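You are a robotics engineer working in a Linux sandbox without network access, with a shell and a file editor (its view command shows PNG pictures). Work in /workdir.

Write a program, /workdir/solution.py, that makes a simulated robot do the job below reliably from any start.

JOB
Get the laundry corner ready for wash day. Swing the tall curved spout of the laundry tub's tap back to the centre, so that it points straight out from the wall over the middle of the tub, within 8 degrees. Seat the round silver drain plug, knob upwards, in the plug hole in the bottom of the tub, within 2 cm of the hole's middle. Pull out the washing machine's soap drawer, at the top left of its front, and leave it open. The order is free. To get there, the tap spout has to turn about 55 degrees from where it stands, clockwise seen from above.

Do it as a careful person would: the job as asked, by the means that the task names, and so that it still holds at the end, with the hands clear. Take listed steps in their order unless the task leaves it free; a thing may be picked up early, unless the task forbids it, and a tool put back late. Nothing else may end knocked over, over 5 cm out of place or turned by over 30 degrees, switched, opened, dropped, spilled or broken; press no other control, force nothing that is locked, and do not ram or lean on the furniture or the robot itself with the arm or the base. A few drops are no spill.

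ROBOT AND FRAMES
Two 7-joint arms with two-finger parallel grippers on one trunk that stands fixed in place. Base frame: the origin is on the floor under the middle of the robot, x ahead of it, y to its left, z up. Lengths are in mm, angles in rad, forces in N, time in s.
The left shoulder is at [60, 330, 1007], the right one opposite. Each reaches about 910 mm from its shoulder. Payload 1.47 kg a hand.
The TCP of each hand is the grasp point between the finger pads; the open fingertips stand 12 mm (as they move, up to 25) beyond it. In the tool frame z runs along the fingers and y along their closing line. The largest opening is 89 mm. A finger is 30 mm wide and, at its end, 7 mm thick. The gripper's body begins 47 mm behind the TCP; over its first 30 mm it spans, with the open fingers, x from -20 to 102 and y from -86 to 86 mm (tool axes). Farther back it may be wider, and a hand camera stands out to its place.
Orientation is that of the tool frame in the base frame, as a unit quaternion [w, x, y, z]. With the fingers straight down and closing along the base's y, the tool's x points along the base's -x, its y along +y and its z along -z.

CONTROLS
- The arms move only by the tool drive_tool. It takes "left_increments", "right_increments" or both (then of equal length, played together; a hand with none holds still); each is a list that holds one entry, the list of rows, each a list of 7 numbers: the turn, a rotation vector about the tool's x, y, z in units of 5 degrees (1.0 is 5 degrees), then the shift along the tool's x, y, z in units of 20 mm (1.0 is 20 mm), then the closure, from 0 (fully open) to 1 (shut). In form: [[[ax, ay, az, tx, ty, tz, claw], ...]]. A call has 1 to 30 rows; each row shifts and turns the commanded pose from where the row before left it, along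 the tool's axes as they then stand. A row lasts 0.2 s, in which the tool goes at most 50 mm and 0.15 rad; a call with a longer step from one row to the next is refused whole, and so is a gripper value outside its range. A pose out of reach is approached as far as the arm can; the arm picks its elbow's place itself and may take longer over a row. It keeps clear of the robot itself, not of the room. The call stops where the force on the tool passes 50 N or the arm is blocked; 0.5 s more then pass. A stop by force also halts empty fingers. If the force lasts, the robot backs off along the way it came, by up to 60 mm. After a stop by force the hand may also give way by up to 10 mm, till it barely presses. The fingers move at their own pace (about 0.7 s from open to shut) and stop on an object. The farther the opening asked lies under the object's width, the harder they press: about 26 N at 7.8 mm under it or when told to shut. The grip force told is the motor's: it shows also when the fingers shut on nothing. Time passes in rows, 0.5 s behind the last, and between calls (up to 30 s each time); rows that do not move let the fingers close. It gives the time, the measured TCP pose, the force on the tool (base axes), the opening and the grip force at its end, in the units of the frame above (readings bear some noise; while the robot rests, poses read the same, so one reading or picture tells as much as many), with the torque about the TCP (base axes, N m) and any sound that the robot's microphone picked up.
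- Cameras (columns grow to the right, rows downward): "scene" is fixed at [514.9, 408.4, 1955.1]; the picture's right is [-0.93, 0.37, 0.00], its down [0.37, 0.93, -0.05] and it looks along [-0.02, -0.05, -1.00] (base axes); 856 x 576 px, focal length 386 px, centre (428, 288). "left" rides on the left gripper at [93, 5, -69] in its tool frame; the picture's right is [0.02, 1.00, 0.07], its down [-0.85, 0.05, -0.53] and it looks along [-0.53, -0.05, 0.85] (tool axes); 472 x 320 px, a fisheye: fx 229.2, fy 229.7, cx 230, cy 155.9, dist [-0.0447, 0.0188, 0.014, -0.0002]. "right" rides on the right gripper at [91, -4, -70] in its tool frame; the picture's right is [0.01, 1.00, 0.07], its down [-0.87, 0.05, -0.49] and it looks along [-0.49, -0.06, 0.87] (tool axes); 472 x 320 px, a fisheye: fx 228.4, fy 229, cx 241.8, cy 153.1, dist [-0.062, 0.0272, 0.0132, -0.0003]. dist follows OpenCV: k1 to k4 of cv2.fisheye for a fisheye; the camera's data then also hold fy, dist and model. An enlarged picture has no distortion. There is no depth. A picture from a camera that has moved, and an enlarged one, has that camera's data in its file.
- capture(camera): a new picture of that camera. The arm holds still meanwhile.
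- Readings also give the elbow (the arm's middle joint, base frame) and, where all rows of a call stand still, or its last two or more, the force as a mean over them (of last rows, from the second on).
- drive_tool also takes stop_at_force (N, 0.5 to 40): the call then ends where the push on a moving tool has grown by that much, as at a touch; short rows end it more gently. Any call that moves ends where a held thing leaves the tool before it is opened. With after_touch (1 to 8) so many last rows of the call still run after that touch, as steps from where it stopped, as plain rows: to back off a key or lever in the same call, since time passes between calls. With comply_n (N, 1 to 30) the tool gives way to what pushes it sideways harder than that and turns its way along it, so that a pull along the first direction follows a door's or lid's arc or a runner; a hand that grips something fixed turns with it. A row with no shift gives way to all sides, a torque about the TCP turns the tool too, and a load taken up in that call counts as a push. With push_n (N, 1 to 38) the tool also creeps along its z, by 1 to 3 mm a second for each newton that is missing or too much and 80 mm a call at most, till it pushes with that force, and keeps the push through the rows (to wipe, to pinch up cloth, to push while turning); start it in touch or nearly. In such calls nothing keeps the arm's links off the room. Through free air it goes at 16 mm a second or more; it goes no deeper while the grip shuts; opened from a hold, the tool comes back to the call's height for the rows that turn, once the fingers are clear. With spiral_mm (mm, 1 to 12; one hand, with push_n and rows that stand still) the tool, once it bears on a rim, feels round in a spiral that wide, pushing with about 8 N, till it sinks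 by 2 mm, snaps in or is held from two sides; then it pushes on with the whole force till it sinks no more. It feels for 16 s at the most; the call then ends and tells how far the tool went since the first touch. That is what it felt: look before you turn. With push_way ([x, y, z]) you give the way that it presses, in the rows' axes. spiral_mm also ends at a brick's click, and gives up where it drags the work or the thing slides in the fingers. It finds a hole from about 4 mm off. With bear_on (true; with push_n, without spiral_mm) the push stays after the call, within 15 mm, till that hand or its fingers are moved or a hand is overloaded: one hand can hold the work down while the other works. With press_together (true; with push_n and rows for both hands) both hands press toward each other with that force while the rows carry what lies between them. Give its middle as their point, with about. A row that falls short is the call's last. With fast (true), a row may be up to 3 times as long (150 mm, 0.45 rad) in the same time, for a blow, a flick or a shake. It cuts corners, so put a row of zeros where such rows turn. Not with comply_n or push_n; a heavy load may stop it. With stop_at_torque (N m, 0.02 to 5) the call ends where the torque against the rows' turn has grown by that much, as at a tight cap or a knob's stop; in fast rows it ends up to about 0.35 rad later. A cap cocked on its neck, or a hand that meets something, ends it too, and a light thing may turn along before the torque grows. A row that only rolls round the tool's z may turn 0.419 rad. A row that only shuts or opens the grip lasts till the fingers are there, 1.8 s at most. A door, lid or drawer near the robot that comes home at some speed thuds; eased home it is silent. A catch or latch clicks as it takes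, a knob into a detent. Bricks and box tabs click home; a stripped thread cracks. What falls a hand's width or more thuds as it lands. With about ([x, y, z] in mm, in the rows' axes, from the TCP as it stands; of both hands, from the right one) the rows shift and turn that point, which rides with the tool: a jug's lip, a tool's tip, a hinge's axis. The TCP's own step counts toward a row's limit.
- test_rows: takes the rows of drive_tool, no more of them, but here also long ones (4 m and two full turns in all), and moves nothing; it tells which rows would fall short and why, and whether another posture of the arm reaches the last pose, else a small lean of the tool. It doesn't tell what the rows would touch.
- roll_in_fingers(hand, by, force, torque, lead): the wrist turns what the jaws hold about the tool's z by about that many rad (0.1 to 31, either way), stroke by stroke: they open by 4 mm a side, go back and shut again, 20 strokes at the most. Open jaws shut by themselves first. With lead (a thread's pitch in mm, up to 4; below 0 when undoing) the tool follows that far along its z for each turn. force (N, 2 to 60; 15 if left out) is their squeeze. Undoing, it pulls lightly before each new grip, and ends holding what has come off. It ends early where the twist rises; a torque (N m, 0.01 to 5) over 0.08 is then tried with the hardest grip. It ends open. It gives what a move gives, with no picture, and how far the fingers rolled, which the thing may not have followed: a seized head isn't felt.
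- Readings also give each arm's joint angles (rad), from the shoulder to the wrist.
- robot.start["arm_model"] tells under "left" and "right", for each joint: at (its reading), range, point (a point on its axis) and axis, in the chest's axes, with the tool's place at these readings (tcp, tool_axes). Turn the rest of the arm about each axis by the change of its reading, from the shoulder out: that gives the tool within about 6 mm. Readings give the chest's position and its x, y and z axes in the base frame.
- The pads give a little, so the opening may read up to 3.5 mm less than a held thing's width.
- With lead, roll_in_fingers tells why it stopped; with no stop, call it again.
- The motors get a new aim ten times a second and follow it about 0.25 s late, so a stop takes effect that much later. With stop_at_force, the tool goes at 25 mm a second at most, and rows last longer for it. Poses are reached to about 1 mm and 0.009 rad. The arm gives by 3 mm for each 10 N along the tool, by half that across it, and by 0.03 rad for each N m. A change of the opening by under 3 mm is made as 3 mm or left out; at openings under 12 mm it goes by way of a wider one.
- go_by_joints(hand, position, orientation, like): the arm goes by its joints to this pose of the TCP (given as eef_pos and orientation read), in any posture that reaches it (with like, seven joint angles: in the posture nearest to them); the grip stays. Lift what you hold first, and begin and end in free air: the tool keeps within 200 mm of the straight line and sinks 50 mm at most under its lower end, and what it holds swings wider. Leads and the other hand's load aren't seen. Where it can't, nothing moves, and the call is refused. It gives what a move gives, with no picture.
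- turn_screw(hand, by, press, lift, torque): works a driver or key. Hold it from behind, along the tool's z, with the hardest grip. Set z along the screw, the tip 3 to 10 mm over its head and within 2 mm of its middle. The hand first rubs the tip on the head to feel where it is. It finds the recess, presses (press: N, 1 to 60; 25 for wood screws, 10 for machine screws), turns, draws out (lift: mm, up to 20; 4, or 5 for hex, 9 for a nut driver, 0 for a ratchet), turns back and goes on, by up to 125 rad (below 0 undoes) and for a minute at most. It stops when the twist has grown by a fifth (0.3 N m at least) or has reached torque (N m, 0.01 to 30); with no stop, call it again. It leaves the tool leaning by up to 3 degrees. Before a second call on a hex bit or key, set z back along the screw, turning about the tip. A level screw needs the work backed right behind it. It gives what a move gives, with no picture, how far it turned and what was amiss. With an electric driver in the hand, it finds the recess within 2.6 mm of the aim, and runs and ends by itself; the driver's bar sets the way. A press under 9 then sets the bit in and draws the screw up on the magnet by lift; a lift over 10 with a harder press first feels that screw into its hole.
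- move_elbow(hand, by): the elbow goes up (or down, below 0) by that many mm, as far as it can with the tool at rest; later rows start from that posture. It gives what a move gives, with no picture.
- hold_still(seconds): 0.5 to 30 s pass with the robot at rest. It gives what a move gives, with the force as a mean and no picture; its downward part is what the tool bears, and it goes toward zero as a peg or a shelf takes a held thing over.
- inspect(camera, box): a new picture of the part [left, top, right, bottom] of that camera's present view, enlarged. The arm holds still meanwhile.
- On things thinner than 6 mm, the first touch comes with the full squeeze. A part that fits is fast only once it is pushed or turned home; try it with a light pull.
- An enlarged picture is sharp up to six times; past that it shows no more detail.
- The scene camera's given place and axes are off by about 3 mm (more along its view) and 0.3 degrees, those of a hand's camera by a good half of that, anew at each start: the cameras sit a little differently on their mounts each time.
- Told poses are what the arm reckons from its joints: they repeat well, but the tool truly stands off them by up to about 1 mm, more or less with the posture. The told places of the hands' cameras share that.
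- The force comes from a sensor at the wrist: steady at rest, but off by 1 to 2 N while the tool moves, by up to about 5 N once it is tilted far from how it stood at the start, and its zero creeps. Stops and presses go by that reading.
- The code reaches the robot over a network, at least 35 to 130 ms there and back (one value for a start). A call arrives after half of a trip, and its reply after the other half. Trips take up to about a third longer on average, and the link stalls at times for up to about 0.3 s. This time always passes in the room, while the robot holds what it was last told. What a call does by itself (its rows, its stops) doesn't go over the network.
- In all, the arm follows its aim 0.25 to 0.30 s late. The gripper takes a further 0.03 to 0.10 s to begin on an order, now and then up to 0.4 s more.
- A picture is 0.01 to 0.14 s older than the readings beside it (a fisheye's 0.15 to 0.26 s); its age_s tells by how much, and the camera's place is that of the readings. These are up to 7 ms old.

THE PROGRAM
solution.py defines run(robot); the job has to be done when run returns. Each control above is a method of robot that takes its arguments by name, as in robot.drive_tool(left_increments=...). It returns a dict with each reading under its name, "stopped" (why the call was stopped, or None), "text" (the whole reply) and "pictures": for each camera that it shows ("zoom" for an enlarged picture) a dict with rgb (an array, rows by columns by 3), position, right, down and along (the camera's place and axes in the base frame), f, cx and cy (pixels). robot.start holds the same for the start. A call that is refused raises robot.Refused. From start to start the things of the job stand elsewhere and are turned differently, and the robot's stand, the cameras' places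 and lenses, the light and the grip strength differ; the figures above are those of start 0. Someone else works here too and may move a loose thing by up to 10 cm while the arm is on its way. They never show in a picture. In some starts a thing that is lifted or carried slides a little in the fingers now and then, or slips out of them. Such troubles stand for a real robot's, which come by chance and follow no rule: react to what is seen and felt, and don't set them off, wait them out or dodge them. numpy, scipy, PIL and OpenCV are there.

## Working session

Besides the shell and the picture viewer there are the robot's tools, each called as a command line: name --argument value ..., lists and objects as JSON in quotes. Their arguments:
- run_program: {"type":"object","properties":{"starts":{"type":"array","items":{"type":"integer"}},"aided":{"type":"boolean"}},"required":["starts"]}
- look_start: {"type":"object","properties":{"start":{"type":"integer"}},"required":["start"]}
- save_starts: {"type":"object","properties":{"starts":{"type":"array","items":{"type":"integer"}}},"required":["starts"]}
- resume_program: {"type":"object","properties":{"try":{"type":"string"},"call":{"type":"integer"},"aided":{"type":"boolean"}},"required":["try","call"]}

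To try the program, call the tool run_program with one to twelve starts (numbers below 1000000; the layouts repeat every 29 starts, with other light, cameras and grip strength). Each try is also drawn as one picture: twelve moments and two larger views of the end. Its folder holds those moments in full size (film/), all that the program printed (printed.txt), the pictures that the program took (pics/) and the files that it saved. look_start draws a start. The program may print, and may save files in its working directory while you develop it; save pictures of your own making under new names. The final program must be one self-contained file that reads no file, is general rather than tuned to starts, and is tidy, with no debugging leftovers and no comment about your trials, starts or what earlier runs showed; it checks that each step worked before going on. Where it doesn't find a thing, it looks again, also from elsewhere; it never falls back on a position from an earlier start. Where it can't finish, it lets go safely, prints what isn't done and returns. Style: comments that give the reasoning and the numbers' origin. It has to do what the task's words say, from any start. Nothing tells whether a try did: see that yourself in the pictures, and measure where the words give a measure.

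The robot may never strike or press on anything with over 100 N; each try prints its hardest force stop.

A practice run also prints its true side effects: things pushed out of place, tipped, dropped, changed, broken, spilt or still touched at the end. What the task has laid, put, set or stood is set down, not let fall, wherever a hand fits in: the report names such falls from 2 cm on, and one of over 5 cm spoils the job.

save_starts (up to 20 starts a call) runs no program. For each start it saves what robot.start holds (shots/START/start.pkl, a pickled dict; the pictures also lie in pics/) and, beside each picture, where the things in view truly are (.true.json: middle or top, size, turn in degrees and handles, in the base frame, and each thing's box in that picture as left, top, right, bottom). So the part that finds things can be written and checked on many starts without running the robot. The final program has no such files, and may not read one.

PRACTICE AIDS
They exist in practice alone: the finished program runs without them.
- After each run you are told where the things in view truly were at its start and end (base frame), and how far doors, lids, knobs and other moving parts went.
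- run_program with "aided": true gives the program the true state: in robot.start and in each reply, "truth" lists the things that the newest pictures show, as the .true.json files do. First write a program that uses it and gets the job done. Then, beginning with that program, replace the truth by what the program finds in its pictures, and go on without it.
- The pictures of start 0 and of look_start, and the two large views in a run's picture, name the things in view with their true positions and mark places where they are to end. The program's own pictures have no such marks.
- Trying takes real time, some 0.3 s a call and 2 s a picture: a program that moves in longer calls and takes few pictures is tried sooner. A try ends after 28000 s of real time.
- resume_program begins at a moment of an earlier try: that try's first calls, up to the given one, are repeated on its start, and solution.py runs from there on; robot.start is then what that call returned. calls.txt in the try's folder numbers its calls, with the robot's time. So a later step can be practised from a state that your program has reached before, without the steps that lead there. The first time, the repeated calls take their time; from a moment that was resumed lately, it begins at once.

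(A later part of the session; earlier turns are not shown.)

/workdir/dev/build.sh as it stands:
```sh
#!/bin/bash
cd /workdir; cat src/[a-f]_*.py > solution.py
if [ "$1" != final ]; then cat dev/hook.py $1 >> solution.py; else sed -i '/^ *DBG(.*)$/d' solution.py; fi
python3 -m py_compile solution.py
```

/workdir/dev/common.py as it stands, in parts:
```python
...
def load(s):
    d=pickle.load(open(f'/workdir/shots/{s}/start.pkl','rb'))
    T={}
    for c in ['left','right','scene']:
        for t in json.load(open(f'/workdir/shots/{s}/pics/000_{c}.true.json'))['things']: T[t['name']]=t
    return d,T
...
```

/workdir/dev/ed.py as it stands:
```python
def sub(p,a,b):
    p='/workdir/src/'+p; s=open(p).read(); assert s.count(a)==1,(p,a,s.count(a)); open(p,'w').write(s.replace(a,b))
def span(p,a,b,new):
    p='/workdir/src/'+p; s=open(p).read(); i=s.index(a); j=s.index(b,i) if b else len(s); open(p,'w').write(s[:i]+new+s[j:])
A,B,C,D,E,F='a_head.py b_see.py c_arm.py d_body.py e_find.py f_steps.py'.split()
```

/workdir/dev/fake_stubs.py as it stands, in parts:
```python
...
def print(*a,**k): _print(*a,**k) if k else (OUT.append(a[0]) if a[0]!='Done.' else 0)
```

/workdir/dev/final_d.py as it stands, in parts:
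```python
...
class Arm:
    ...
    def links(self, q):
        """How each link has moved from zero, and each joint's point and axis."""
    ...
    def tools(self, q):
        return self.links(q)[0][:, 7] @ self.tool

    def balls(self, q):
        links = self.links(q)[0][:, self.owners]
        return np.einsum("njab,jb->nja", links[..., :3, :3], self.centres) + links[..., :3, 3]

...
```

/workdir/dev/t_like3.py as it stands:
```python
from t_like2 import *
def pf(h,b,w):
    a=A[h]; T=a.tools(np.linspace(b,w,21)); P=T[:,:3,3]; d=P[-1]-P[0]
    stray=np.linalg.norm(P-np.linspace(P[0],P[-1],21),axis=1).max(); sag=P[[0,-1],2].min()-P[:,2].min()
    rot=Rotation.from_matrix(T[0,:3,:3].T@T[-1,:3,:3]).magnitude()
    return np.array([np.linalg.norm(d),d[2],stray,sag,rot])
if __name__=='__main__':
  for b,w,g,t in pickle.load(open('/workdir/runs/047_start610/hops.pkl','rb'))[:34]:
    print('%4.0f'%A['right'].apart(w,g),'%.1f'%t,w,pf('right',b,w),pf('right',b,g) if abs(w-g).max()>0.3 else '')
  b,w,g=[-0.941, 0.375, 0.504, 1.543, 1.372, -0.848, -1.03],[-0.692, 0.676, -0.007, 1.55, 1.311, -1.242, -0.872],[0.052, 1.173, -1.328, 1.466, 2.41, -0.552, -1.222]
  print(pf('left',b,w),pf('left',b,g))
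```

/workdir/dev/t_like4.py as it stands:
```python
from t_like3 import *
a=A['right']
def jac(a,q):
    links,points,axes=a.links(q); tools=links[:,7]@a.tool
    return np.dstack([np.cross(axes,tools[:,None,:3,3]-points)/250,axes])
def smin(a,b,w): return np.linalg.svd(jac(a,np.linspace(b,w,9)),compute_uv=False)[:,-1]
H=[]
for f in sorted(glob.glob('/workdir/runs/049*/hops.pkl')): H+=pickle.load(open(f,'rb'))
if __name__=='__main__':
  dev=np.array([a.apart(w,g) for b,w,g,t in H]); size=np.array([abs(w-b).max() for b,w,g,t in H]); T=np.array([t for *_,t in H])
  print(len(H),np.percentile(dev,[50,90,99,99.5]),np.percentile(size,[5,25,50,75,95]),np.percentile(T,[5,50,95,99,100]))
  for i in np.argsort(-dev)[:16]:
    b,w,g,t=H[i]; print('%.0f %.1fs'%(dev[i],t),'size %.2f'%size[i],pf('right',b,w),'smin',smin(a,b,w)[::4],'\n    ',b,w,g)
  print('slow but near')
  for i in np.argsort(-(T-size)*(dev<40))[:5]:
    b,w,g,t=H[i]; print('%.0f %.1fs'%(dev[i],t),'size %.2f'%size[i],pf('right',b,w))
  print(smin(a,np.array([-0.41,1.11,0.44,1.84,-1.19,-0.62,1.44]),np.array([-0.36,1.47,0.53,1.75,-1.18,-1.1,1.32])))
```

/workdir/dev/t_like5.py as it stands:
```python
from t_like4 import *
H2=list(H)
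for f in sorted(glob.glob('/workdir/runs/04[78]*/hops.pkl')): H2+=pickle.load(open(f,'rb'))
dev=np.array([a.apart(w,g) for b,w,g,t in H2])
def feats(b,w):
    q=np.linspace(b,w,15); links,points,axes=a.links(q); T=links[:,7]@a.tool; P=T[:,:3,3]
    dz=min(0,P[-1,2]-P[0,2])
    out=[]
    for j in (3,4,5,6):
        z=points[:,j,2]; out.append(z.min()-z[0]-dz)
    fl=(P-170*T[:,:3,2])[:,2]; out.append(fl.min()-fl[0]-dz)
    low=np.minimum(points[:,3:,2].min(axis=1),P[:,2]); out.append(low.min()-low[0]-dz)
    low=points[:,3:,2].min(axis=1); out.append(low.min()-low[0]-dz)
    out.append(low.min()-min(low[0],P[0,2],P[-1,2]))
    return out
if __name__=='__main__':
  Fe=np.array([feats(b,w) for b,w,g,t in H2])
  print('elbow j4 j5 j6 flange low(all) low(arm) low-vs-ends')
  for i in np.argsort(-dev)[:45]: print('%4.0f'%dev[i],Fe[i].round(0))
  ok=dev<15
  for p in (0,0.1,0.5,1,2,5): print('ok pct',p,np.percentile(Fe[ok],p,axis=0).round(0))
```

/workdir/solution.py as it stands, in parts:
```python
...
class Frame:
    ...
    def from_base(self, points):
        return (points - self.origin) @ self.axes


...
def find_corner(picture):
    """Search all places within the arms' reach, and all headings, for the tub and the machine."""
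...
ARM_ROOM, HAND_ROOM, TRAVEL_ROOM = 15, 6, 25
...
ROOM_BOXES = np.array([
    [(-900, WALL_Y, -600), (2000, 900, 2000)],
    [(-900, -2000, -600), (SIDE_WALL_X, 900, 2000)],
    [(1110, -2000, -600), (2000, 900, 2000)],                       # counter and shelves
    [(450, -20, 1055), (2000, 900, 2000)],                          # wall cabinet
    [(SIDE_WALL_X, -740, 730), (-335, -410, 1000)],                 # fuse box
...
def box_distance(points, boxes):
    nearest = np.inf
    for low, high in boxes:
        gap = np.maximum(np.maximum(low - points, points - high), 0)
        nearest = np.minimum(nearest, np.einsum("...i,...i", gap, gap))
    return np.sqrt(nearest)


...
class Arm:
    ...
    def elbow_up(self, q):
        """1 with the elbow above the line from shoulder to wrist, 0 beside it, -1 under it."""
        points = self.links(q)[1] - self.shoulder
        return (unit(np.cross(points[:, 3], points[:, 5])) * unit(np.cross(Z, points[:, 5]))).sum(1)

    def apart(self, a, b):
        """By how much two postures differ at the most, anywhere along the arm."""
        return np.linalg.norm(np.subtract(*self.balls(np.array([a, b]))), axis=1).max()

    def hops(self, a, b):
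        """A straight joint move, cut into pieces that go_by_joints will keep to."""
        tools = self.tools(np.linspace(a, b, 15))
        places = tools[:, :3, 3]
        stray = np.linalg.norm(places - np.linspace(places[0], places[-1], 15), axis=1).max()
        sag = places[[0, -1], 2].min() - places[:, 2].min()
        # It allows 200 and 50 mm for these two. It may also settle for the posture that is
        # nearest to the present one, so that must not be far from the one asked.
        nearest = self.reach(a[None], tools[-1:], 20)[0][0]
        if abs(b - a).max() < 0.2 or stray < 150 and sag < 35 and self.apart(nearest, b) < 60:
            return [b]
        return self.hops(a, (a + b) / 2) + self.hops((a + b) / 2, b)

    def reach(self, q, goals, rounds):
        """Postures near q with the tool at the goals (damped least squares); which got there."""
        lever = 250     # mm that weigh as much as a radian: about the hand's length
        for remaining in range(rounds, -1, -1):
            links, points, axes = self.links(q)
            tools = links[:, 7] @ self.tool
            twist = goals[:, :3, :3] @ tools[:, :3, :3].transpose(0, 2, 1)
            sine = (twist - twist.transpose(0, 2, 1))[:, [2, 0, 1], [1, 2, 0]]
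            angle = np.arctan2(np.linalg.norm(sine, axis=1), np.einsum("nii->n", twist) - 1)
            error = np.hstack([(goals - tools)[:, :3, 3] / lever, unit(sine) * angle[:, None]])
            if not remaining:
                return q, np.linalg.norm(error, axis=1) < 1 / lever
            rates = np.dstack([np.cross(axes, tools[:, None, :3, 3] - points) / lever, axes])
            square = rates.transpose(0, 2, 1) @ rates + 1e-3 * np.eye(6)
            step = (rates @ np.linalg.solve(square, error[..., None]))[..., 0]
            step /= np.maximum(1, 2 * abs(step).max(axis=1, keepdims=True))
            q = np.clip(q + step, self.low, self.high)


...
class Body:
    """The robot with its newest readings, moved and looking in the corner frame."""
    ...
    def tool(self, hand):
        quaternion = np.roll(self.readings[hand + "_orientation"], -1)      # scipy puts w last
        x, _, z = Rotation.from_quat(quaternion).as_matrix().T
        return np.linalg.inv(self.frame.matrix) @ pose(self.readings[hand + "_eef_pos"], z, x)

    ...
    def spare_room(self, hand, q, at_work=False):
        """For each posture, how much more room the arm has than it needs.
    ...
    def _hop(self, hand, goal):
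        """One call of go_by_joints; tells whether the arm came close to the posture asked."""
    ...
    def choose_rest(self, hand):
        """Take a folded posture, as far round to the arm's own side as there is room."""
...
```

```bash
cd /workdir/dev && cat > t_like6.py <<'EOF'
from t_like5 import *
Fe=np.array([feats(b,w) for b,w,g,t in H2])
print('dev  time elbow j4 j5 j6 flange low(all) low(arm) low-vs-ends')
for i in np.argsort(Fe[:,2])[:75]:
    b,w,g,t=H2[i]; T=a.tools(np.array([b,w]))
    print('%4.0f'%dev[i],'%.1f'%t,Fe[i].round(0),'size %.2f'%abs(w-b).max(),pf('right',b,w).round(1),T[:,2,2].round(2))
EOF
OMP_NUM_THREADS=1 python3 t_like6.py
```

```text
dev  time elbow j4 j5 j6 flange low(all) low(arm) low-vs-ends
 462 4.9 [-136. -151. -151.  -80.  -92.  -63. -151.  -63.] size 0.63 [123.3  10.5  20.4   0.7   0.7] [-0.6  0. ]
   2 2.2 [  26. -146. -146. -139. -158.  -33. -139.   -9.] size 1.25 [369.  -66.1  69.8  32.5   1.9] [-0.87  0.06]
   2 1.4 [ -61. -139. -139.  -77.  -90.   -9.  -77.   34.] size 0.51 [167.1  19.3  19.    8.9   1. ] [-0.74 -0.1 ]
 193 6.1 [-127. -134. -134.  -73.  -84.  -82. -134.  -82.] size 0.57 [92.2 13.1 17.2  0.   0.6] [-0.48  0.09]
 331 0.0 [ -44. -131. -131.  -77.  -88.  -44.  -44.  -91.] size 1.58 [144.4 -46.9  56.5   0.    1.2] [0.42 0.93]
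   5 2.8 [  31. -128. -128.  -63.  -72.    0. -106.    3.] size 1.07 [ 220.7 -214.6   38.8    0.     0.6] [-0.73 -0.3 ]
 194 4.8 [ -85. -118. -118.  -62.  -72.  -66. -118.  -66.] size 0.67 [84.4  9.7 13.3  0.   0.5] [-0.48  0.  ]
   9 1.9 [  -5. -118. -118.  -60.  -68.   -8. -106.   -8.] size 0.83 [552.3  -6.5  71.1   0.    1. ] [-0.66 -0.26]
 193 4.8 [ -79. -116. -116.  -60.  -70.  -64. -116.  -64.] size 0.74 [85.  11.5 13.3  0.   0.5] [-0.48  0.  ]
 195 4.7 [ -93. -116. -116.  -61.  -71.  -64. -116.  -64.] size 0.59 [84.6 10.9 12.9  0.   0.5] [-0.48  0.  ]
 474 4.1 [-122. -115. -115.  -62.  -72.  -63. -115.  -63.] size 0.43 [84.7 10.  14.2  2.3  0.5] [-0.48  0.  ]
 461 4.3 [-107. -115. -115.  -61.  -71.  -63. -115.  -63.] size 0.47 [84.  10.8 12.3  0.   0.5] [-0.48  0.  ]
   7 1.8 [ -34. -113. -113.  -41.  -49.    0.  -53.   83.] size 0.91 [94.7 19.3 15.6  0.   0.7] [-0.91 -0.5 ]
 488 3.5 [-140. -113. -113.  -61.  -71.  -60. -113.  -60.] size 0.50 [84.  11.1 19.9  8.   0.5] [-0.48  0.  ]
 225 5.8 [ -12. -111. -111.  -62.  -71. -111. -111. -111.] size 0.77 [80.   6.4 40.5  0.   1.5] [-0.04  0.42]
   1 2.9 [  26. -110. -110. -111. -126.    0. -111.   31.] size 1.19 [ 131.9 -106.8   23.5    0.     1.5] [-0.94 -0.2 ]
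 495 4.5 [-159. -109. -109.  -59.  -69.  -57. -109.  -57.] size 0.58 [84.4 12.5 29.1 15.9  0.5] [-0.48  0.  ]
 110 2.4 [ -56. -105. -105. -114. -130.  -33.  -56.  -33.] size 0.91 [219.4 -60.   45.3  15.9   1.7] [-0.55  0.21]
 461 4.8 [ -95. -103. -103.  -54.  -63.  -61. -103.  -61.] size 0.45 [70.8 13.2 10.2  0.   0.5] [-0.45  0.  ]
 470 4.5 [ -93. -101. -101.  -52.  -61.  -50. -101.  -50.] size 0.42 [79.9 12.2  9.7  0.   0.5] [-0.48 -0.05]
   5 1.9 [-104.  -99.  -99.  -21.  -27.   -0.  -21.  122.] size 1.00 [217.5  22.7  35.1   0.1   1.8] [-0.96 -0.67]
 193 4.6 [-34. -97. -97. -18. -29. -58. -97. -58.] size 0.84 [111.4  64.5  21.4   0.    0.6] [-0.32  0.23]
 230 3.7 [-84. -92. -92. -48. -55. -41. -92. -41.] size 0.38 [74.6  9.9  7.8  0.   0.4] [-0.48 -0.1 ]
   2 2.9 [ 38. -91. -91. -75. -85.   0. -75.   1.] size 1.13 [ 88.9 -55.5   3.3   0.    0.8] [-0.51 -0.01]
 461 4.9 [-86. -89. -89. -48. -56. -63. -89. -63.] size 0.38 [60.4 10.4  7.8  0.   0.4] [-0.39  0.  ]
 134 3.4 [-23. -88. -88.   0.   0.   0. -31. 104.] size 1.40 [300.7 170.6  71.5   0.    1.6] [-0.9   0.01]
   3 2.6 [-52. -87. -87. -73. -83.   0. -73.  10.] size 1.53 [128.6 -23.8  16.    0.    2.1] [-0.55 -0.06]
   3 1.9 [ 11. -86. -86. -44. -49.  -1. -38.  -1.] size 0.90 [193.2 -71.1  31.7   0.    0.4] [-0.58 -0.29]
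 187 4.0 [-26. -83. -83. -40. -49. -83. -83. -83.] size 0.61 [39.  26.5  8.8  0.   0.5] [-0.2   0.24]
   1 2.0 [ -3. -81. -81.  -3. -14.   0. -36.  92.] size 0.97 [283.2  81.2  43.2   0.    1.7] [-0.86 -0.29]
   5 2.4 [-20. -81. -81. -53. -60.  -4. -29.  76.] size 0.73 [274.9 -22.1  27.4   4.4   1. ] [-0.86 -0.51]
 216 2.9 [-72. -80. -80. -41. -48. -30. -80. -30.] size 0.33 [67.3  8.3  5.9  0.   0.4] [-0.47 -0.14]
   6 2.3 [  3. -77. -77. -67. -76. -11.  -5.  55.] size 1.23 [33.4 -2.7 32.4 11.3  0.9] [-0.81 -0.37]
   7 2.7 [  0. -75. -75.  -3.  -2. -18.  -3. 119.] size 1.61 [297.4 118.9  90.2  17.4   1.5] [-0.82 -0.38]
   6 1.7 [ 62. -75. -75. -30. -34.   0. -44.  62.] size 0.80 [ 188.3 -179.1   28.8    0.     1.7] [-0.71 -0.51]
   3 1.8 [-36. -75. -75. -27. -31.  -8. -31.  68.] size 0.72 [116.4  -0.3  18.1   8.1   0.9] [-0.66 -0.48]
 462 4.3 [-72. -73. -73. -40. -46. -65. -73. -65.] size 0.30 [48.5  8.6  5.5  0.   0.4] [-0.32  0.  ]
  21 1.8 [ -1. -72. -72. -43. -49.   0. -42.   8.] size 0.78 [111.5  -9.1  19.9   0.    0.6] [-0.5  -0.21]
   2 2.5 [-77. -71. -71. -12. -28.   0. -12. 132.] size 0.84 [291.6 105.3  42.1   0.    1.6] [-0.96 -0.18]
   2 1.9 [-73. -70. -70. -61. -70. -11. -61.  78.] size 0.93 [93.6  6.9 16.1 11.   1.5] [-0.93 -0.48]
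  59 2.9 [ -4. -69. -69. -25. -34.  -4.  -4.  -4.] size 0.81 [78.2 45.  32.6  0.   1.5] [-0.59 -0.13]
   4 1.4 [ -7. -68. -68. -57. -65.   0. -57.  74.] size 0.45 [145.7 -57.3   7.4   0.    0.6] [-0.88 -0.5 ]
   4 2.0 [-81. -66. -66. -33. -37.   0. -33.  75.] size 1.08 [150.5   2.6  12.1   0.    1. ] [-0.72 -0.49]
   3 1.6 [ 24. -66. -66. -31. -35.   0.  -3.  56.] size 0.56 [ 43.7 -24.1  19.1   0.    0.5] [-0.69 -0.49]
  73 2.0 [ -2. -65. -65. -36. -43.  -2.  -2.  -2.] size 0.56 [159.9  19.3  16.3   0.    0.5] [-0.52 -0.15]
   1 1.6 [ 95. -64. -64. -64. -73.   0. -64.  68.] size 0.66 [ 201.7 -168.4   14.3    0.     0.7] [-0.89 -0.46]
   4 1.7 [-83. -62. -62. -33. -40.  -1. -33. 109.] size 0.75 [131.1  19.1  17.4   1.2   1.5] [-0.95 -0.6 ]
   3 1.8 [ -6. -61. -61. -11. -16.  -6.  -6.  -6.] size 0.83 [79.  21.2 11.4  0.   0.8] [0.58 0.8 ]
   2 2.0 [ 47. -61. -61. -32. -36.   0. -32. 108.] size 1.05 [558.9 -57.4  93.    0.    0.5] [-0.93 -0.72]
   1 1.9 [-54. -59. -59. -30. -35.  -8. -59.  -8.] size 0.22 [50.1  5.4  3.2  0.   0.3] [-0.48 -0.24]
   1 2.0 [-67. -59. -59. -72. -81.  -8. -67.  -8.] size 0.95 [104.9 -20.8  22.2   4.4   1. ] [-0.57 -0.09]
   2 2.7 [  3. -59. -59. -20. -23.  -5.  -5.  18.] size 0.95 [48.  -5.1 29.   4.9  1.9] [-0.48 -0.35]
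   1 1.6 [-13. -58. -58. -14. -16.  -7. -14. 132.] size 0.62 [148.2  -3.6  17.5   7.2   0.8] [-0.98 -0.88]
   6 1.6 [101. -57. -57. -50. -56.  -1.  11. 100.] size 0.68 [ 340.3 -101.4   44.9    1.5    1.2] [-1.   -0.67]
  11 2.1 [ 31. -57. -57.  -9. -10.  -6. -16.  67.] size 1.13 [ 91.  -35.2  24.8   6.2   1.6] [-0.55 -0.5 ]
   2 2.3 [ -8. -56. -56.  -2.  -8.   0. -24.  63.] size 1.20 [231.7  51.2  33.9   0.    0.6] [-0.68 -0.33]
  10 2.5 [  0. -55. -55.   0.  -5.  -6. -11.  -6.] size 0.66 [93.4 59.9 14.8  0.   1. ] [-0.41 -0.03]
   7 1.6 [ 51. -55. -55. -34. -38.  51.  51.  -1.] size 0.57 [126.2 -52.4   9.7   0.    0.2] [-0.07  0.15]
   3 1.1 [-54. -54. -54. -30. -35. -54. -54. -54.] size 0.23 [35.   6.4  3.   0.   0.3] [-0.24  0.  ]
   2 1.3 [-42. -53. -53. -53. -62.  -9. -53.  51.] size 0.46 [113.   14.9  17.4   9.    0.8] [-0.69 -0.24]
   4 2.4 [-14. -53. -53.  -0.  -0.   0.  -0. 126.] size 1.42 [134.1 106.9  45.1   0.1   2.2] [-0.84 -0.4 ]
   1 2.8 [-23. -53. -53.   0.  -2.   0. -23.  78.] size 0.98 [290.6 105.1  50.4   0.    2. ] [-0.88 -0.25]
   3 2.1 [-34. -52. -52. -18. -22.   0. -18. 122.] size 0.41 [108.7  11.8   5.1   0.    0.4] [-0.93 -0.74]
 137 3.9 [-87. -52. -52. -10. -12. -35. -52. -35.] size 2.00 [244.8 -50.9  81.2   0.    1.9] [-0.22 -0.15]
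   3 1.7 [  0. -52. -52. -15. -20.   0.   0.   0.] size 0.71 [51.5 17.6 11.5  0.   0.5] [-0.34 -0.12]
   6 1.5 [ -4. -51. -51.  -6. -13.   0. -51.  38.] size 0.58 [261.9  46.7  22.8   0.    0.8] [-0.6  -0.25]
   4 2.0 [-23. -51. -51. -21. -24.  -2. -21. 125.] size 0.44 [171.7  -0.4   8.7   1.9   0.4] [-0.98 -0.84]
  22 1.6 [-16. -51. -51. -25. -30. -27. -51. -27.] size 0.53 [40.1  5.5 10.8  0.   0.5] [-0.38 -0.17]
   6 2.3 [-21. -51. -51. -19. -22.   0. -19.  93.] size 0.68 [226.  -52.9  18.1   0.    1.3] [-0.75 -0.62]
   3 1.9 [-27. -51. -51. -29. -32.   0. -29. 110.] size 1.00 [276.3 -70.9  44.8   0.    1.9] [-0.92 -0.73]
   5 2.7 [  1. -50. -50. -82. -93.   1.   1.  -1.] size 1.56 [68.3 -1.8 24.3 15.   1.4] [-0.13  0.42]
   2 2.1 [ 14. -49. -49. -34. -38.   0. -34.  68.] size 0.46 [141.9 -41.9  16.3   0.    0.6] [-0.68 -0.45]
   3 1.8 [ 25. -49. -49. -51. -58.  -4. -51.  38.] size 0.67 [330.1 -66.5  36.2   4.1   1.1] [-0.59 -0.25]
   5 1.8 [-11. -48. -48. -13. -17.   0. -18.  96.] size 0.81 [59.4 17.1  3.4  0.   0.9] [-0.76 -0.56]
   3 1.8 [ 19. -48. -48. -28. -31.  -0. -28. 114.] size 0.86 [386.  -37.6  41.2   0.3   0.5] [-0.94 -0.76]
```

```bash
cd /workdir/dev && cat > t_like7.py <<'EOF'
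from t_like5 import *
def feats2(b,w):
    q=np.linspace(b,w,15); links,points,axes=a.links(q); T=links[:,7]@a.tool; P=T[:,:3,3]
    dz=min(0,P[-1,2]-P[0,2]); B=a.balls(q)[:,:,2]-a.radii; out=[]
    for first in (7,6,5,4,3):
        low=B[:,a.owners>=first].min(axis=1); out.append(low.min()-low[0]-dz)
    hand=B[:,a.owners>=7].min(axis=1)
    for first in (7,6,5,4,3):
        low=B[:,a.owners>=first].min(axis=1); out.append(low.min()-min(low[0],hand[-1]))
    z=points[:,5,2]; out.append(z.min()-z[0]-dz)
    return out
Fe=np.array([feats2(b,w) for b,w,g,t in H2])
for i in np.argsort(-dev)[:25]: print('%4.0f'%dev[i],Fe[i].round(0))
ok=dev<15
for p in (0,0.1,0.2,0.5,1,2,5): print('ok pct',p,np.percentile(Fe[ok],p,axis=0).round(0))
EOF
OMP_NUM_THREADS=1 python3 t_like7.py
```

```text
 495 [ -28.  -41.  -62.  -62.  -62.  -15.  -28.  -49.  -49.  -49. -109.]
 488 [ -21.  -44.  -62.  -62.  -62.   -7.  -29.  -48.  -48.  -48. -113.]
 474 [ -16.  -46.  -62.  -62.  -62.   -1.  -30.  -46.  -46.  -46. -115.]
 470 [ -11.  -33.  -44.  -44.  -44.    0.  -22.  -33.  -33.  -33. -101.]
 462 [ -6. -38. -51. -51. -51.   0. -32. -44. -44. -44. -73.]
 462 [ -19.  -51.  -63.  -63.  -63.    0.  -32.  -44.  -44.  -44. -151.]
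 461 [ -10.  -41.  -54.  -54.  -54.    0.  -32.  -44.  -44.  -44. -103.]
 461 [ -15.  -46.  -59.  -59.  -59.    0.  -32.  -44.  -44.  -44. -115.]
 461 [ -9. -40. -53. -53. -53.   0. -32. -44. -44. -44. -89.]
 331 [ -85. -137. -128.   -4.  -13.    0.  -98.  -98.  -51.  -60. -131.]
 230 [-12. -24. -33. -33. -33.   0. -12. -21. -21. -21. -92.]
 225 [ -18. -111.  -78.  -78.  -18.    0. -104.  -78.  -78.  -18. -111.]
 216 [-11. -13. -20. -20. -20.   0.  -2.  -9.  -9.  -9. -80.]
 195 [ -15.  -47.  -56.  -56.  -56.    0.  -33.  -41.  -41.  -41. -116.]
 194 [ -16.  -49.  -54.  -54.  -54.    0.  -33.  -38.  -38.  -38. -118.]
 193 [ -15.  -65.  -81.  -81.  -81.    0.  -50.  -66.  -66.  -66. -134.]
 193 [  0. -31. -56. -56. -56.   0. -31. -56. -56. -56. -97.]
 193 [ -14.  -48.  -49.  -49.  -49.    0.  -34.  -35.  -35.  -35. -116.]
 187 [-27. -84. -79. -79. -75.   0. -84. -79. -79. -75. -83.]
 137 [-48. -48. -58. -58. -43.   0.   0. -10. -10. -28. -52.]
 134 [  0.   0.   0.   0.   0.   0.   0.   0.   0.   0. -88.]
 110 [ -54.  -54.  -54.  -54.  -30.    0.    0.    0.    0.  -36. -105.]
  73 [  0.   0.   0.   0.  -3.   0.   0.   0.   0.  -3. -65.]
  60 [ 0. -1. -0. -0. -0.  0. -1. -0. -0. -0. -1.]
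  59 [  0.   0.   0. -14.  -1.   0.   0.   0. -14.  -1. -69.]
ok pct 0 [ -80.  -80.  -80.  -80.  -80.  -31. -110. -106.  -98.  -88. -146.]
ok pct 0.1 [ -54.  -55.  -54.  -55.  -49.  -22. -101.  -98.  -83.  -63. -118.]
ok pct 0.2 [ -37.  -39.  -48.  -41.  -39.  -20.  -86.  -90.  -64.  -45. -100.]
ok pct 0.5 [-30. -34. -33. -33. -27. -13. -73. -71. -50. -39. -75.]
ok pct 1 [-25. -27. -26. -25. -22.  -9. -55. -55. -38. -19. -57.]
ok pct 2 [-21. -20. -20. -20. -16.  -5. -38. -34. -21. -13. -43.]
ok pct 5 [-13. -12. -12. -12. -10.  -1. -18. -18.  -9.  -7. -20.]
```

```bash
cd /workdir && python3 - <<'EOF'
exec(open('dev/ed.py').read())
span(C,'    def hops(self, a, b):','    def reach(self','''    def hops(self, a, b):
        """A straight joint move, cut into pieces that go_by_joints will keep to."""
        links, joints, _ = self.links(np.linspace(a, b, 15))
        tools = links[:, 7] @ self.tool
        places = tools[:, :3, 3]
        # It swings to some other posture rather than let the tool stray by 200 mm, or let the
        # elbow, the wrist or the tool dip 50 mm more than the goal lies under the tool.
        stray = np.linalg.norm(places - np.linspace(places[0], places[-1], 15), axis=1).max()
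        heights = np.c_[joints[:, 3:, 2], places[:, 2]]
        dip = (heights[0] - heights).max() - max(0, places[0, 2] - places[-1, 2])
        # It may also settle for the posture nearest to the present one: that must fit as well.
        nearest = self.reach(a[None], tools[-1:], 20)[0][0]
        fits = abs(b - a).max() < 0.2 or self.apart(nearest, b) < ARM_ROOM + TRAVEL_ROOM
        if fits and stray < 150 and dip < 30:
            return [b]
        return self.hops(a, (a + b) / 2) + self.hops((a + b) / 2, b)

''')
EOF
cat > dev/exp8.py <<'EOF'


def run(robot):
    import pickle
    body = Body(robot); h = 'right'; a = body.arms[h]
    body.frame = find_corner(robot.start['pictures']['scene'])[0]; body.drawer = 40; body.spout = 55
    for hand in ('right', 'left'): body.choose_rest(hand)
    rng = np.random.default_rng(int(abs(body.frame.numbers[2]) * 1000) + 1)
    lo, hi = np.array([-2.0, -0.8, -2.0, 0.8, -2.6, -1.6, -2.8]), np.array([-0.4, 1.9, 2.0, 2.7, 2.6, 2.2, 2.8])
    log = []
    while len(log) < 1000:
        b = body.joints(h); picky = rng.random() < 0.5
        for k in range(3000):
            w = b + (rng.uniform(lo, hi) - b) * rng.uniform(0.1, 0.9) * rng.random(7) ** 0.7
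            if a.elbow_up(w[None])[0] < 0.2: continue
            line_ = np.linspace(b, w, 10)
            if picky and k < 1500:
                links, J, _ = a.links(line_); P = (links[:, 7] @ a.tool)[:, 2, 3]
                if J[0, 5, 2] - J[:, 5, 2].min() - max(0, P[0] - P[-1]) < 60: continue
            far = box_distance(body.frame.from_base(a.balls(line_)), ROOM_BOXES).min(axis=1)
            room = body.spare_room(h, line_)
            if far.min() >= min(330, far[0]) and room.min() >= min(25, room[0]): break
        for w in a.hops(b, w):
            b = body.joints(h); t = body.readings['time']; ok = False
            try: ok = body._hop(h, w)
            except Trouble as e: print(e)
            log.append((b, w, body.joints(h), body.readings['time'] - t))
            if not ok: break
    pickle.dump(log, open('hops.pkl', 'wb'))
    print(sum(a.apart(w, g) > 45 for b, w, g, t in log), 'wild of', len(log))
EOF
dev/build.sh final && cp solution.py dev/final_e.py && cat dev/exp8.py >> solution.py
```

```text
(no output)
```

run_program --starts '[1,30,523,610]'

```text
start 1: the program ran to its end; ended at 1431 s after 1004 calls; force stops 0; side effects: none; picture: runs/050_start1/film.png
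truly, at the start (base frame, mm): tap spout middle [762.0, 696.0, 1137.0], turned to 55.0 degrees (shut 0.0, open 60.0); plug middle [828.0, -80.0, 871.0], turned 37.0 degrees; laundry tub plug hole top [546.0, 600.0, 557.0], turned -50.0 degrees; washing machine soap drawer middle [703.0, 50.0, 777.0], slid to 37.4 (shut 0.0, open 200.0); service area breaker middle [-75.0, 521.0, 1436.0], turned to 28.0 degrees (shut -28.0, open 28.0); fuse box cover middle [-132.0, 448.0, 1414.0], turned to -0.0 degrees (shut 0.0, open 100.0)
truly, at the end (base frame, mm): tap spout middle [762.0, 696.0, 1137.0], turned to 55.0 degrees (shut 0.0, open 60.0); plug middle [828.0, -80.0, 871.0], turned 37.0 degrees; laundry tub plug hole top [546.0, 600.0, 557.0], turned -50.0 degrees; washing machine soap drawer middle [703.0, 50.0, 777.0], slid to 37.4 (shut 0.0, open 200.0); service area breaker middle [-75.0, 521.0, 1436.0], turned to 28.0 degrees (shut -28.0, open 28.0); fuse box cover middle [-132.0, 448.0, 1414.0], turned to -0.0 degrees (shut 0.0, open 100.0)
truly, parts that move: tap spout turns from 0 (shut) to 60 (open) degrees: 55 at the start, 55 to 55 on the way, 55 at the end; washing machine soap drawer slides from 0 (shut) to 200 (open) mm: 37.4 at the start, 37.4 to 37.4 on the way, 37.4 at the end; service area breaker turns from -28 (shut) to 28 (open) degrees: 28 at the start, 28 to 28 on the way, 28 at the end; fuse box cover turns from 0 (shut) to 100 (open) degrees: -0 at the start, -0 to -0 on the way, -0 at the end; washing machine door turns from 0 (shut) to 130 (open) degrees: 0 at the start, 0 to 0 on the way, 0 at the end
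0 wild of 1000

start 30: the program ran to its end; ended at 1389 s after 1006 calls; force stops 0; side effects: none; picture: runs/050_start30/film.png
truly, at the start (base frame, mm): tap spout middle [762.0, 696.0, 1139.0], turned to 55.0 degrees (shut 0.0, open 60.0); plug middle [828.0, -80.0, 872.0], turned 37.0 degrees; laundry tub plug hole top [546.0, 600.0, 559.0], turned -50.0 degrees; washing machine soap drawer middle [732.0, 73.0, 778.0], slid to 0.0 (shut 0.0, open 200.0); fuse box cover middle [-132.0, 448.0, 1416.0], turned to -0.0 degrees (shut 0.0, open 100.0)
truly, at the end (base frame, mm): tap spout middle [762.0, 696.0, 1139.0], turned to 55.0 degrees (shut 0.0, open 60.0); plug middle [828.0, -80.0, 872.0], turned 37.0 degrees; laundry tub plug hole top [546.0, 600.0, 559.0], turned -50.0 degrees; washing machine soap drawer middle [732.0, 73.0, 778.0], slid to 0.0 (shut 0.0, open 200.0); fuse box cover middle [-132.0, 448.0, 1416.0], turned to -0.0 degrees (shut 0.0, open 100.0)
truly, parts that move: tap spout turns from 0 (shut) to 60 (open) degrees: 55 at the start, 55 to 55 on the way, 55 at the end; washing machine soap drawer slides from 0 (shut) to 200 (open) mm: 0 at the start, 0 to 0 on the way, 0 at the end; fuse box cover turns from 0 (shut) to 100 (open) degrees: -0 at the start, -0 to -0 on the way, -0 at the end
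0 wild of 1002

start 523: the program ran to its end; ended at 1404 s after 1004 calls; force stops 0; side effects: none; picture: runs/050_start523/film.png
truly, at the start (base frame, mm): tap spout middle [762.0, 696.0, 1124.0], turned to 55.0 degrees (shut 0.0, open 60.0); plug middle [828.0, -80.0, 858.0], turned 37.0 degrees; laundry tub plug hole top [546.0, 600.0, 544.0], turned -50.0 degrees; washing machine soap drawer middle [732.0, 73.0, 764.0], slid to 0.0 (shut 0.0, open 200.0); service area breaker middle [-75.0, 521.0, 1423.0], turned to 28.0 degrees (shut -28.0, open 28.0); fuse box cover middle [-132.0, 448.0, 1401.0], turned to -0.0 degrees (shut 0.0, open 100.0)
truly, at the end (base frame, mm): tap spout middle [762.0, 696.0, 1124.0], turned to 55.0 degrees (shut 0.0, open 60.0); plug middle [828.0, -80.0, 858.0], turned 37.0 degrees; laundry tub plug hole top [546.0, 600.0, 544.0], turned -50.0 degrees; washing machine soap drawer middle [732.0, 73.0, 764.0], slid to 0.0 (shut 0.0, open 200.0); service area breaker middle [-75.0, 521.0, 1423.0], turned to 28.0 degrees (shut -28.0, open 28.0); fuse box cover middle [-132.0, 448.0, 1401.0], turned to -0.0 degrees (shut 0.0, open 100.0)
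truly, parts that move: tap spout turns from 0 (shut) to 60 (open) degrees: 55 at the start, 55 to 55 on the way, 55 at the end; washing machine soap drawer slides from 0 (shut) to 200 (open) mm: 0 at the start, 0 to 0 on the way, 0 at the end; service area breaker turns from -28 (shut) to 28 (open) degrees: 28 at the start, 28 to 28 on the way, 28 at the end; fuse box cover turns from 0 (shut) to 100 (open) degrees: -0 at the start, -0 to -0 on the way, -0 at the end; washing machine door turns from 0 (shut) to 130 (open) degrees: 0 at the start, 0 to 0 on the way, 0 at the end
0 wild of 1000

start 610: the program ran to its end; ended at 1473 s after 1003 calls; force stops 0; side effects: none; picture: runs/050_start610/film.png
truly, at the start (base frame, mm): tap spout middle [762.0, 696.0, 1137.0], turned to 55.0 degrees (shut 0.0, open 60.0); plug middle [828.0, -80.0, 870.0], turned 37.0 degrees; laundry tub plug hole top [546.0, 600.0, 557.0], turned -50.0 degrees; washing machine soap drawer middle [712.0, 57.0, 776.0], slid to 26.6 (shut 0.0, open 200.0)
truly, at the end (base frame, mm): tap spout middle [762.0, 696.0, 1137.0], turned to 55.0 degrees (shut 0.0, open 60.0); plug middle [828.0, -80.0, 870.0], turned 37.0 degrees; laundry tub plug hole top [546.0, 600.0, 557.0], turned -50.0 degrees; washing machine soap drawer middle [712.0, 57.0, 776.0], slid to 26.6 (shut 0.0, open 200.0)
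truly, parts that move: tap spout turns from 0 (shut) to 60 (open) degrees: 55 at the start, 55 to 55 on the way, 55 at the end; washing machine soap drawer slides from 0 (shut) to 200 (open) mm: 26.6 at the start, 26.6 to 26.6 on the way, 26.6 at the end
0 wild of 1000
```

```bash
cd /workdir && cp dev/final_e.py solution.py && cd dev && cat > t_like8.py <<'EOF'
from t_like4 import *
H=[]
for f in sorted(glob.glob('/workdir/runs/050*/hops.pkl')): H+=pickle.load(open(f,'rb'))
dev=np.array([a.apart(w,g) for b,w,g,t in H]); size=np.array([abs(w-b).max() for b,w,g,t in H]); T=np.array([t for *_,t in H])
print(len(H),np.percentile(dev,[50,90,99,99.5,100]),np.percentile(size,[5,25,50,75,95]),np.percentile(T,[0,5,50,95,99,100]))
for i in np.argsort(-dev)[:6]:
    b,w,g,t=H[i]; print('%.0f %.1fs'%(dev[i],t),'size %.2f'%size[i],b,w,g)
EOF
OMP_NUM_THREADS=1 python3 t_like8.py; cd ..; awk 'length>100' solution.py; grep -n "DBG\|truth" solution.py
```

```text
4002 [ 3.12  8.43 15.41 16.69 27.89] [0.09 0.16 0.24 0.36 0.7 ] [0.8 0.9 1.2 2.5 3.1 4.5]
28 1.2s size 0.42 [-1.32  0.31 -0.93  1.37  0.2  -0.42 -0.34] [-1.46  0.61 -0.88  1.28  0.33 -0.19 -0.76] [-1.46  0.61 -0.94  1.3   0.06 -0.19 -0.46]
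26 1.2s size 0.41 [-1.18  0.9  -1.37  1.83  1.49 -0.61 -0.06] [-1.16  0.94 -1.36  1.9   1.54 -0.2  -0.13] [-1.2   0.85 -1.27  1.87  1.55 -0.29 -0.21]
23 2.5s size 0.78 [-1.37  0.92 -0.88  1.55  0.6  -0.39 -0.65] [-1.44  0.93 -0.8   1.61  1.38 -0.21 -0.41] [-1.43  0.92 -0.81  1.67  1.14 -0.21 -0.18]
23 1.2s size 0.36 [-1.21  0.63 -1.29  2.19  0.55 -0.2   0.32] [-1.26  0.7  -1.27  2.19  0.19 -0.17  0.46] [-1.27  0.71 -1.22  2.17  0.45 -0.17  0.23]
22 1.1s size 0.25 [-1.14  0.67 -1.36  2.22  0.56 -0.35  0.3 ] [-1.2   0.63 -1.35  2.21  0.32 -0.2   0.54] [-1.21  0.63 -1.29  2.19  0.55 -0.2   0.32]
22 1.2s size 0.28 [-1.43  0.86 -0.64  1.82  0.63 -0.36 -0.99] [-1.52  0.58 -0.51  1.73  0.75 -0.25 -1.18] [-1.47  0.58 -0.6   1.77  0.54 -0.24 -0.95]
```

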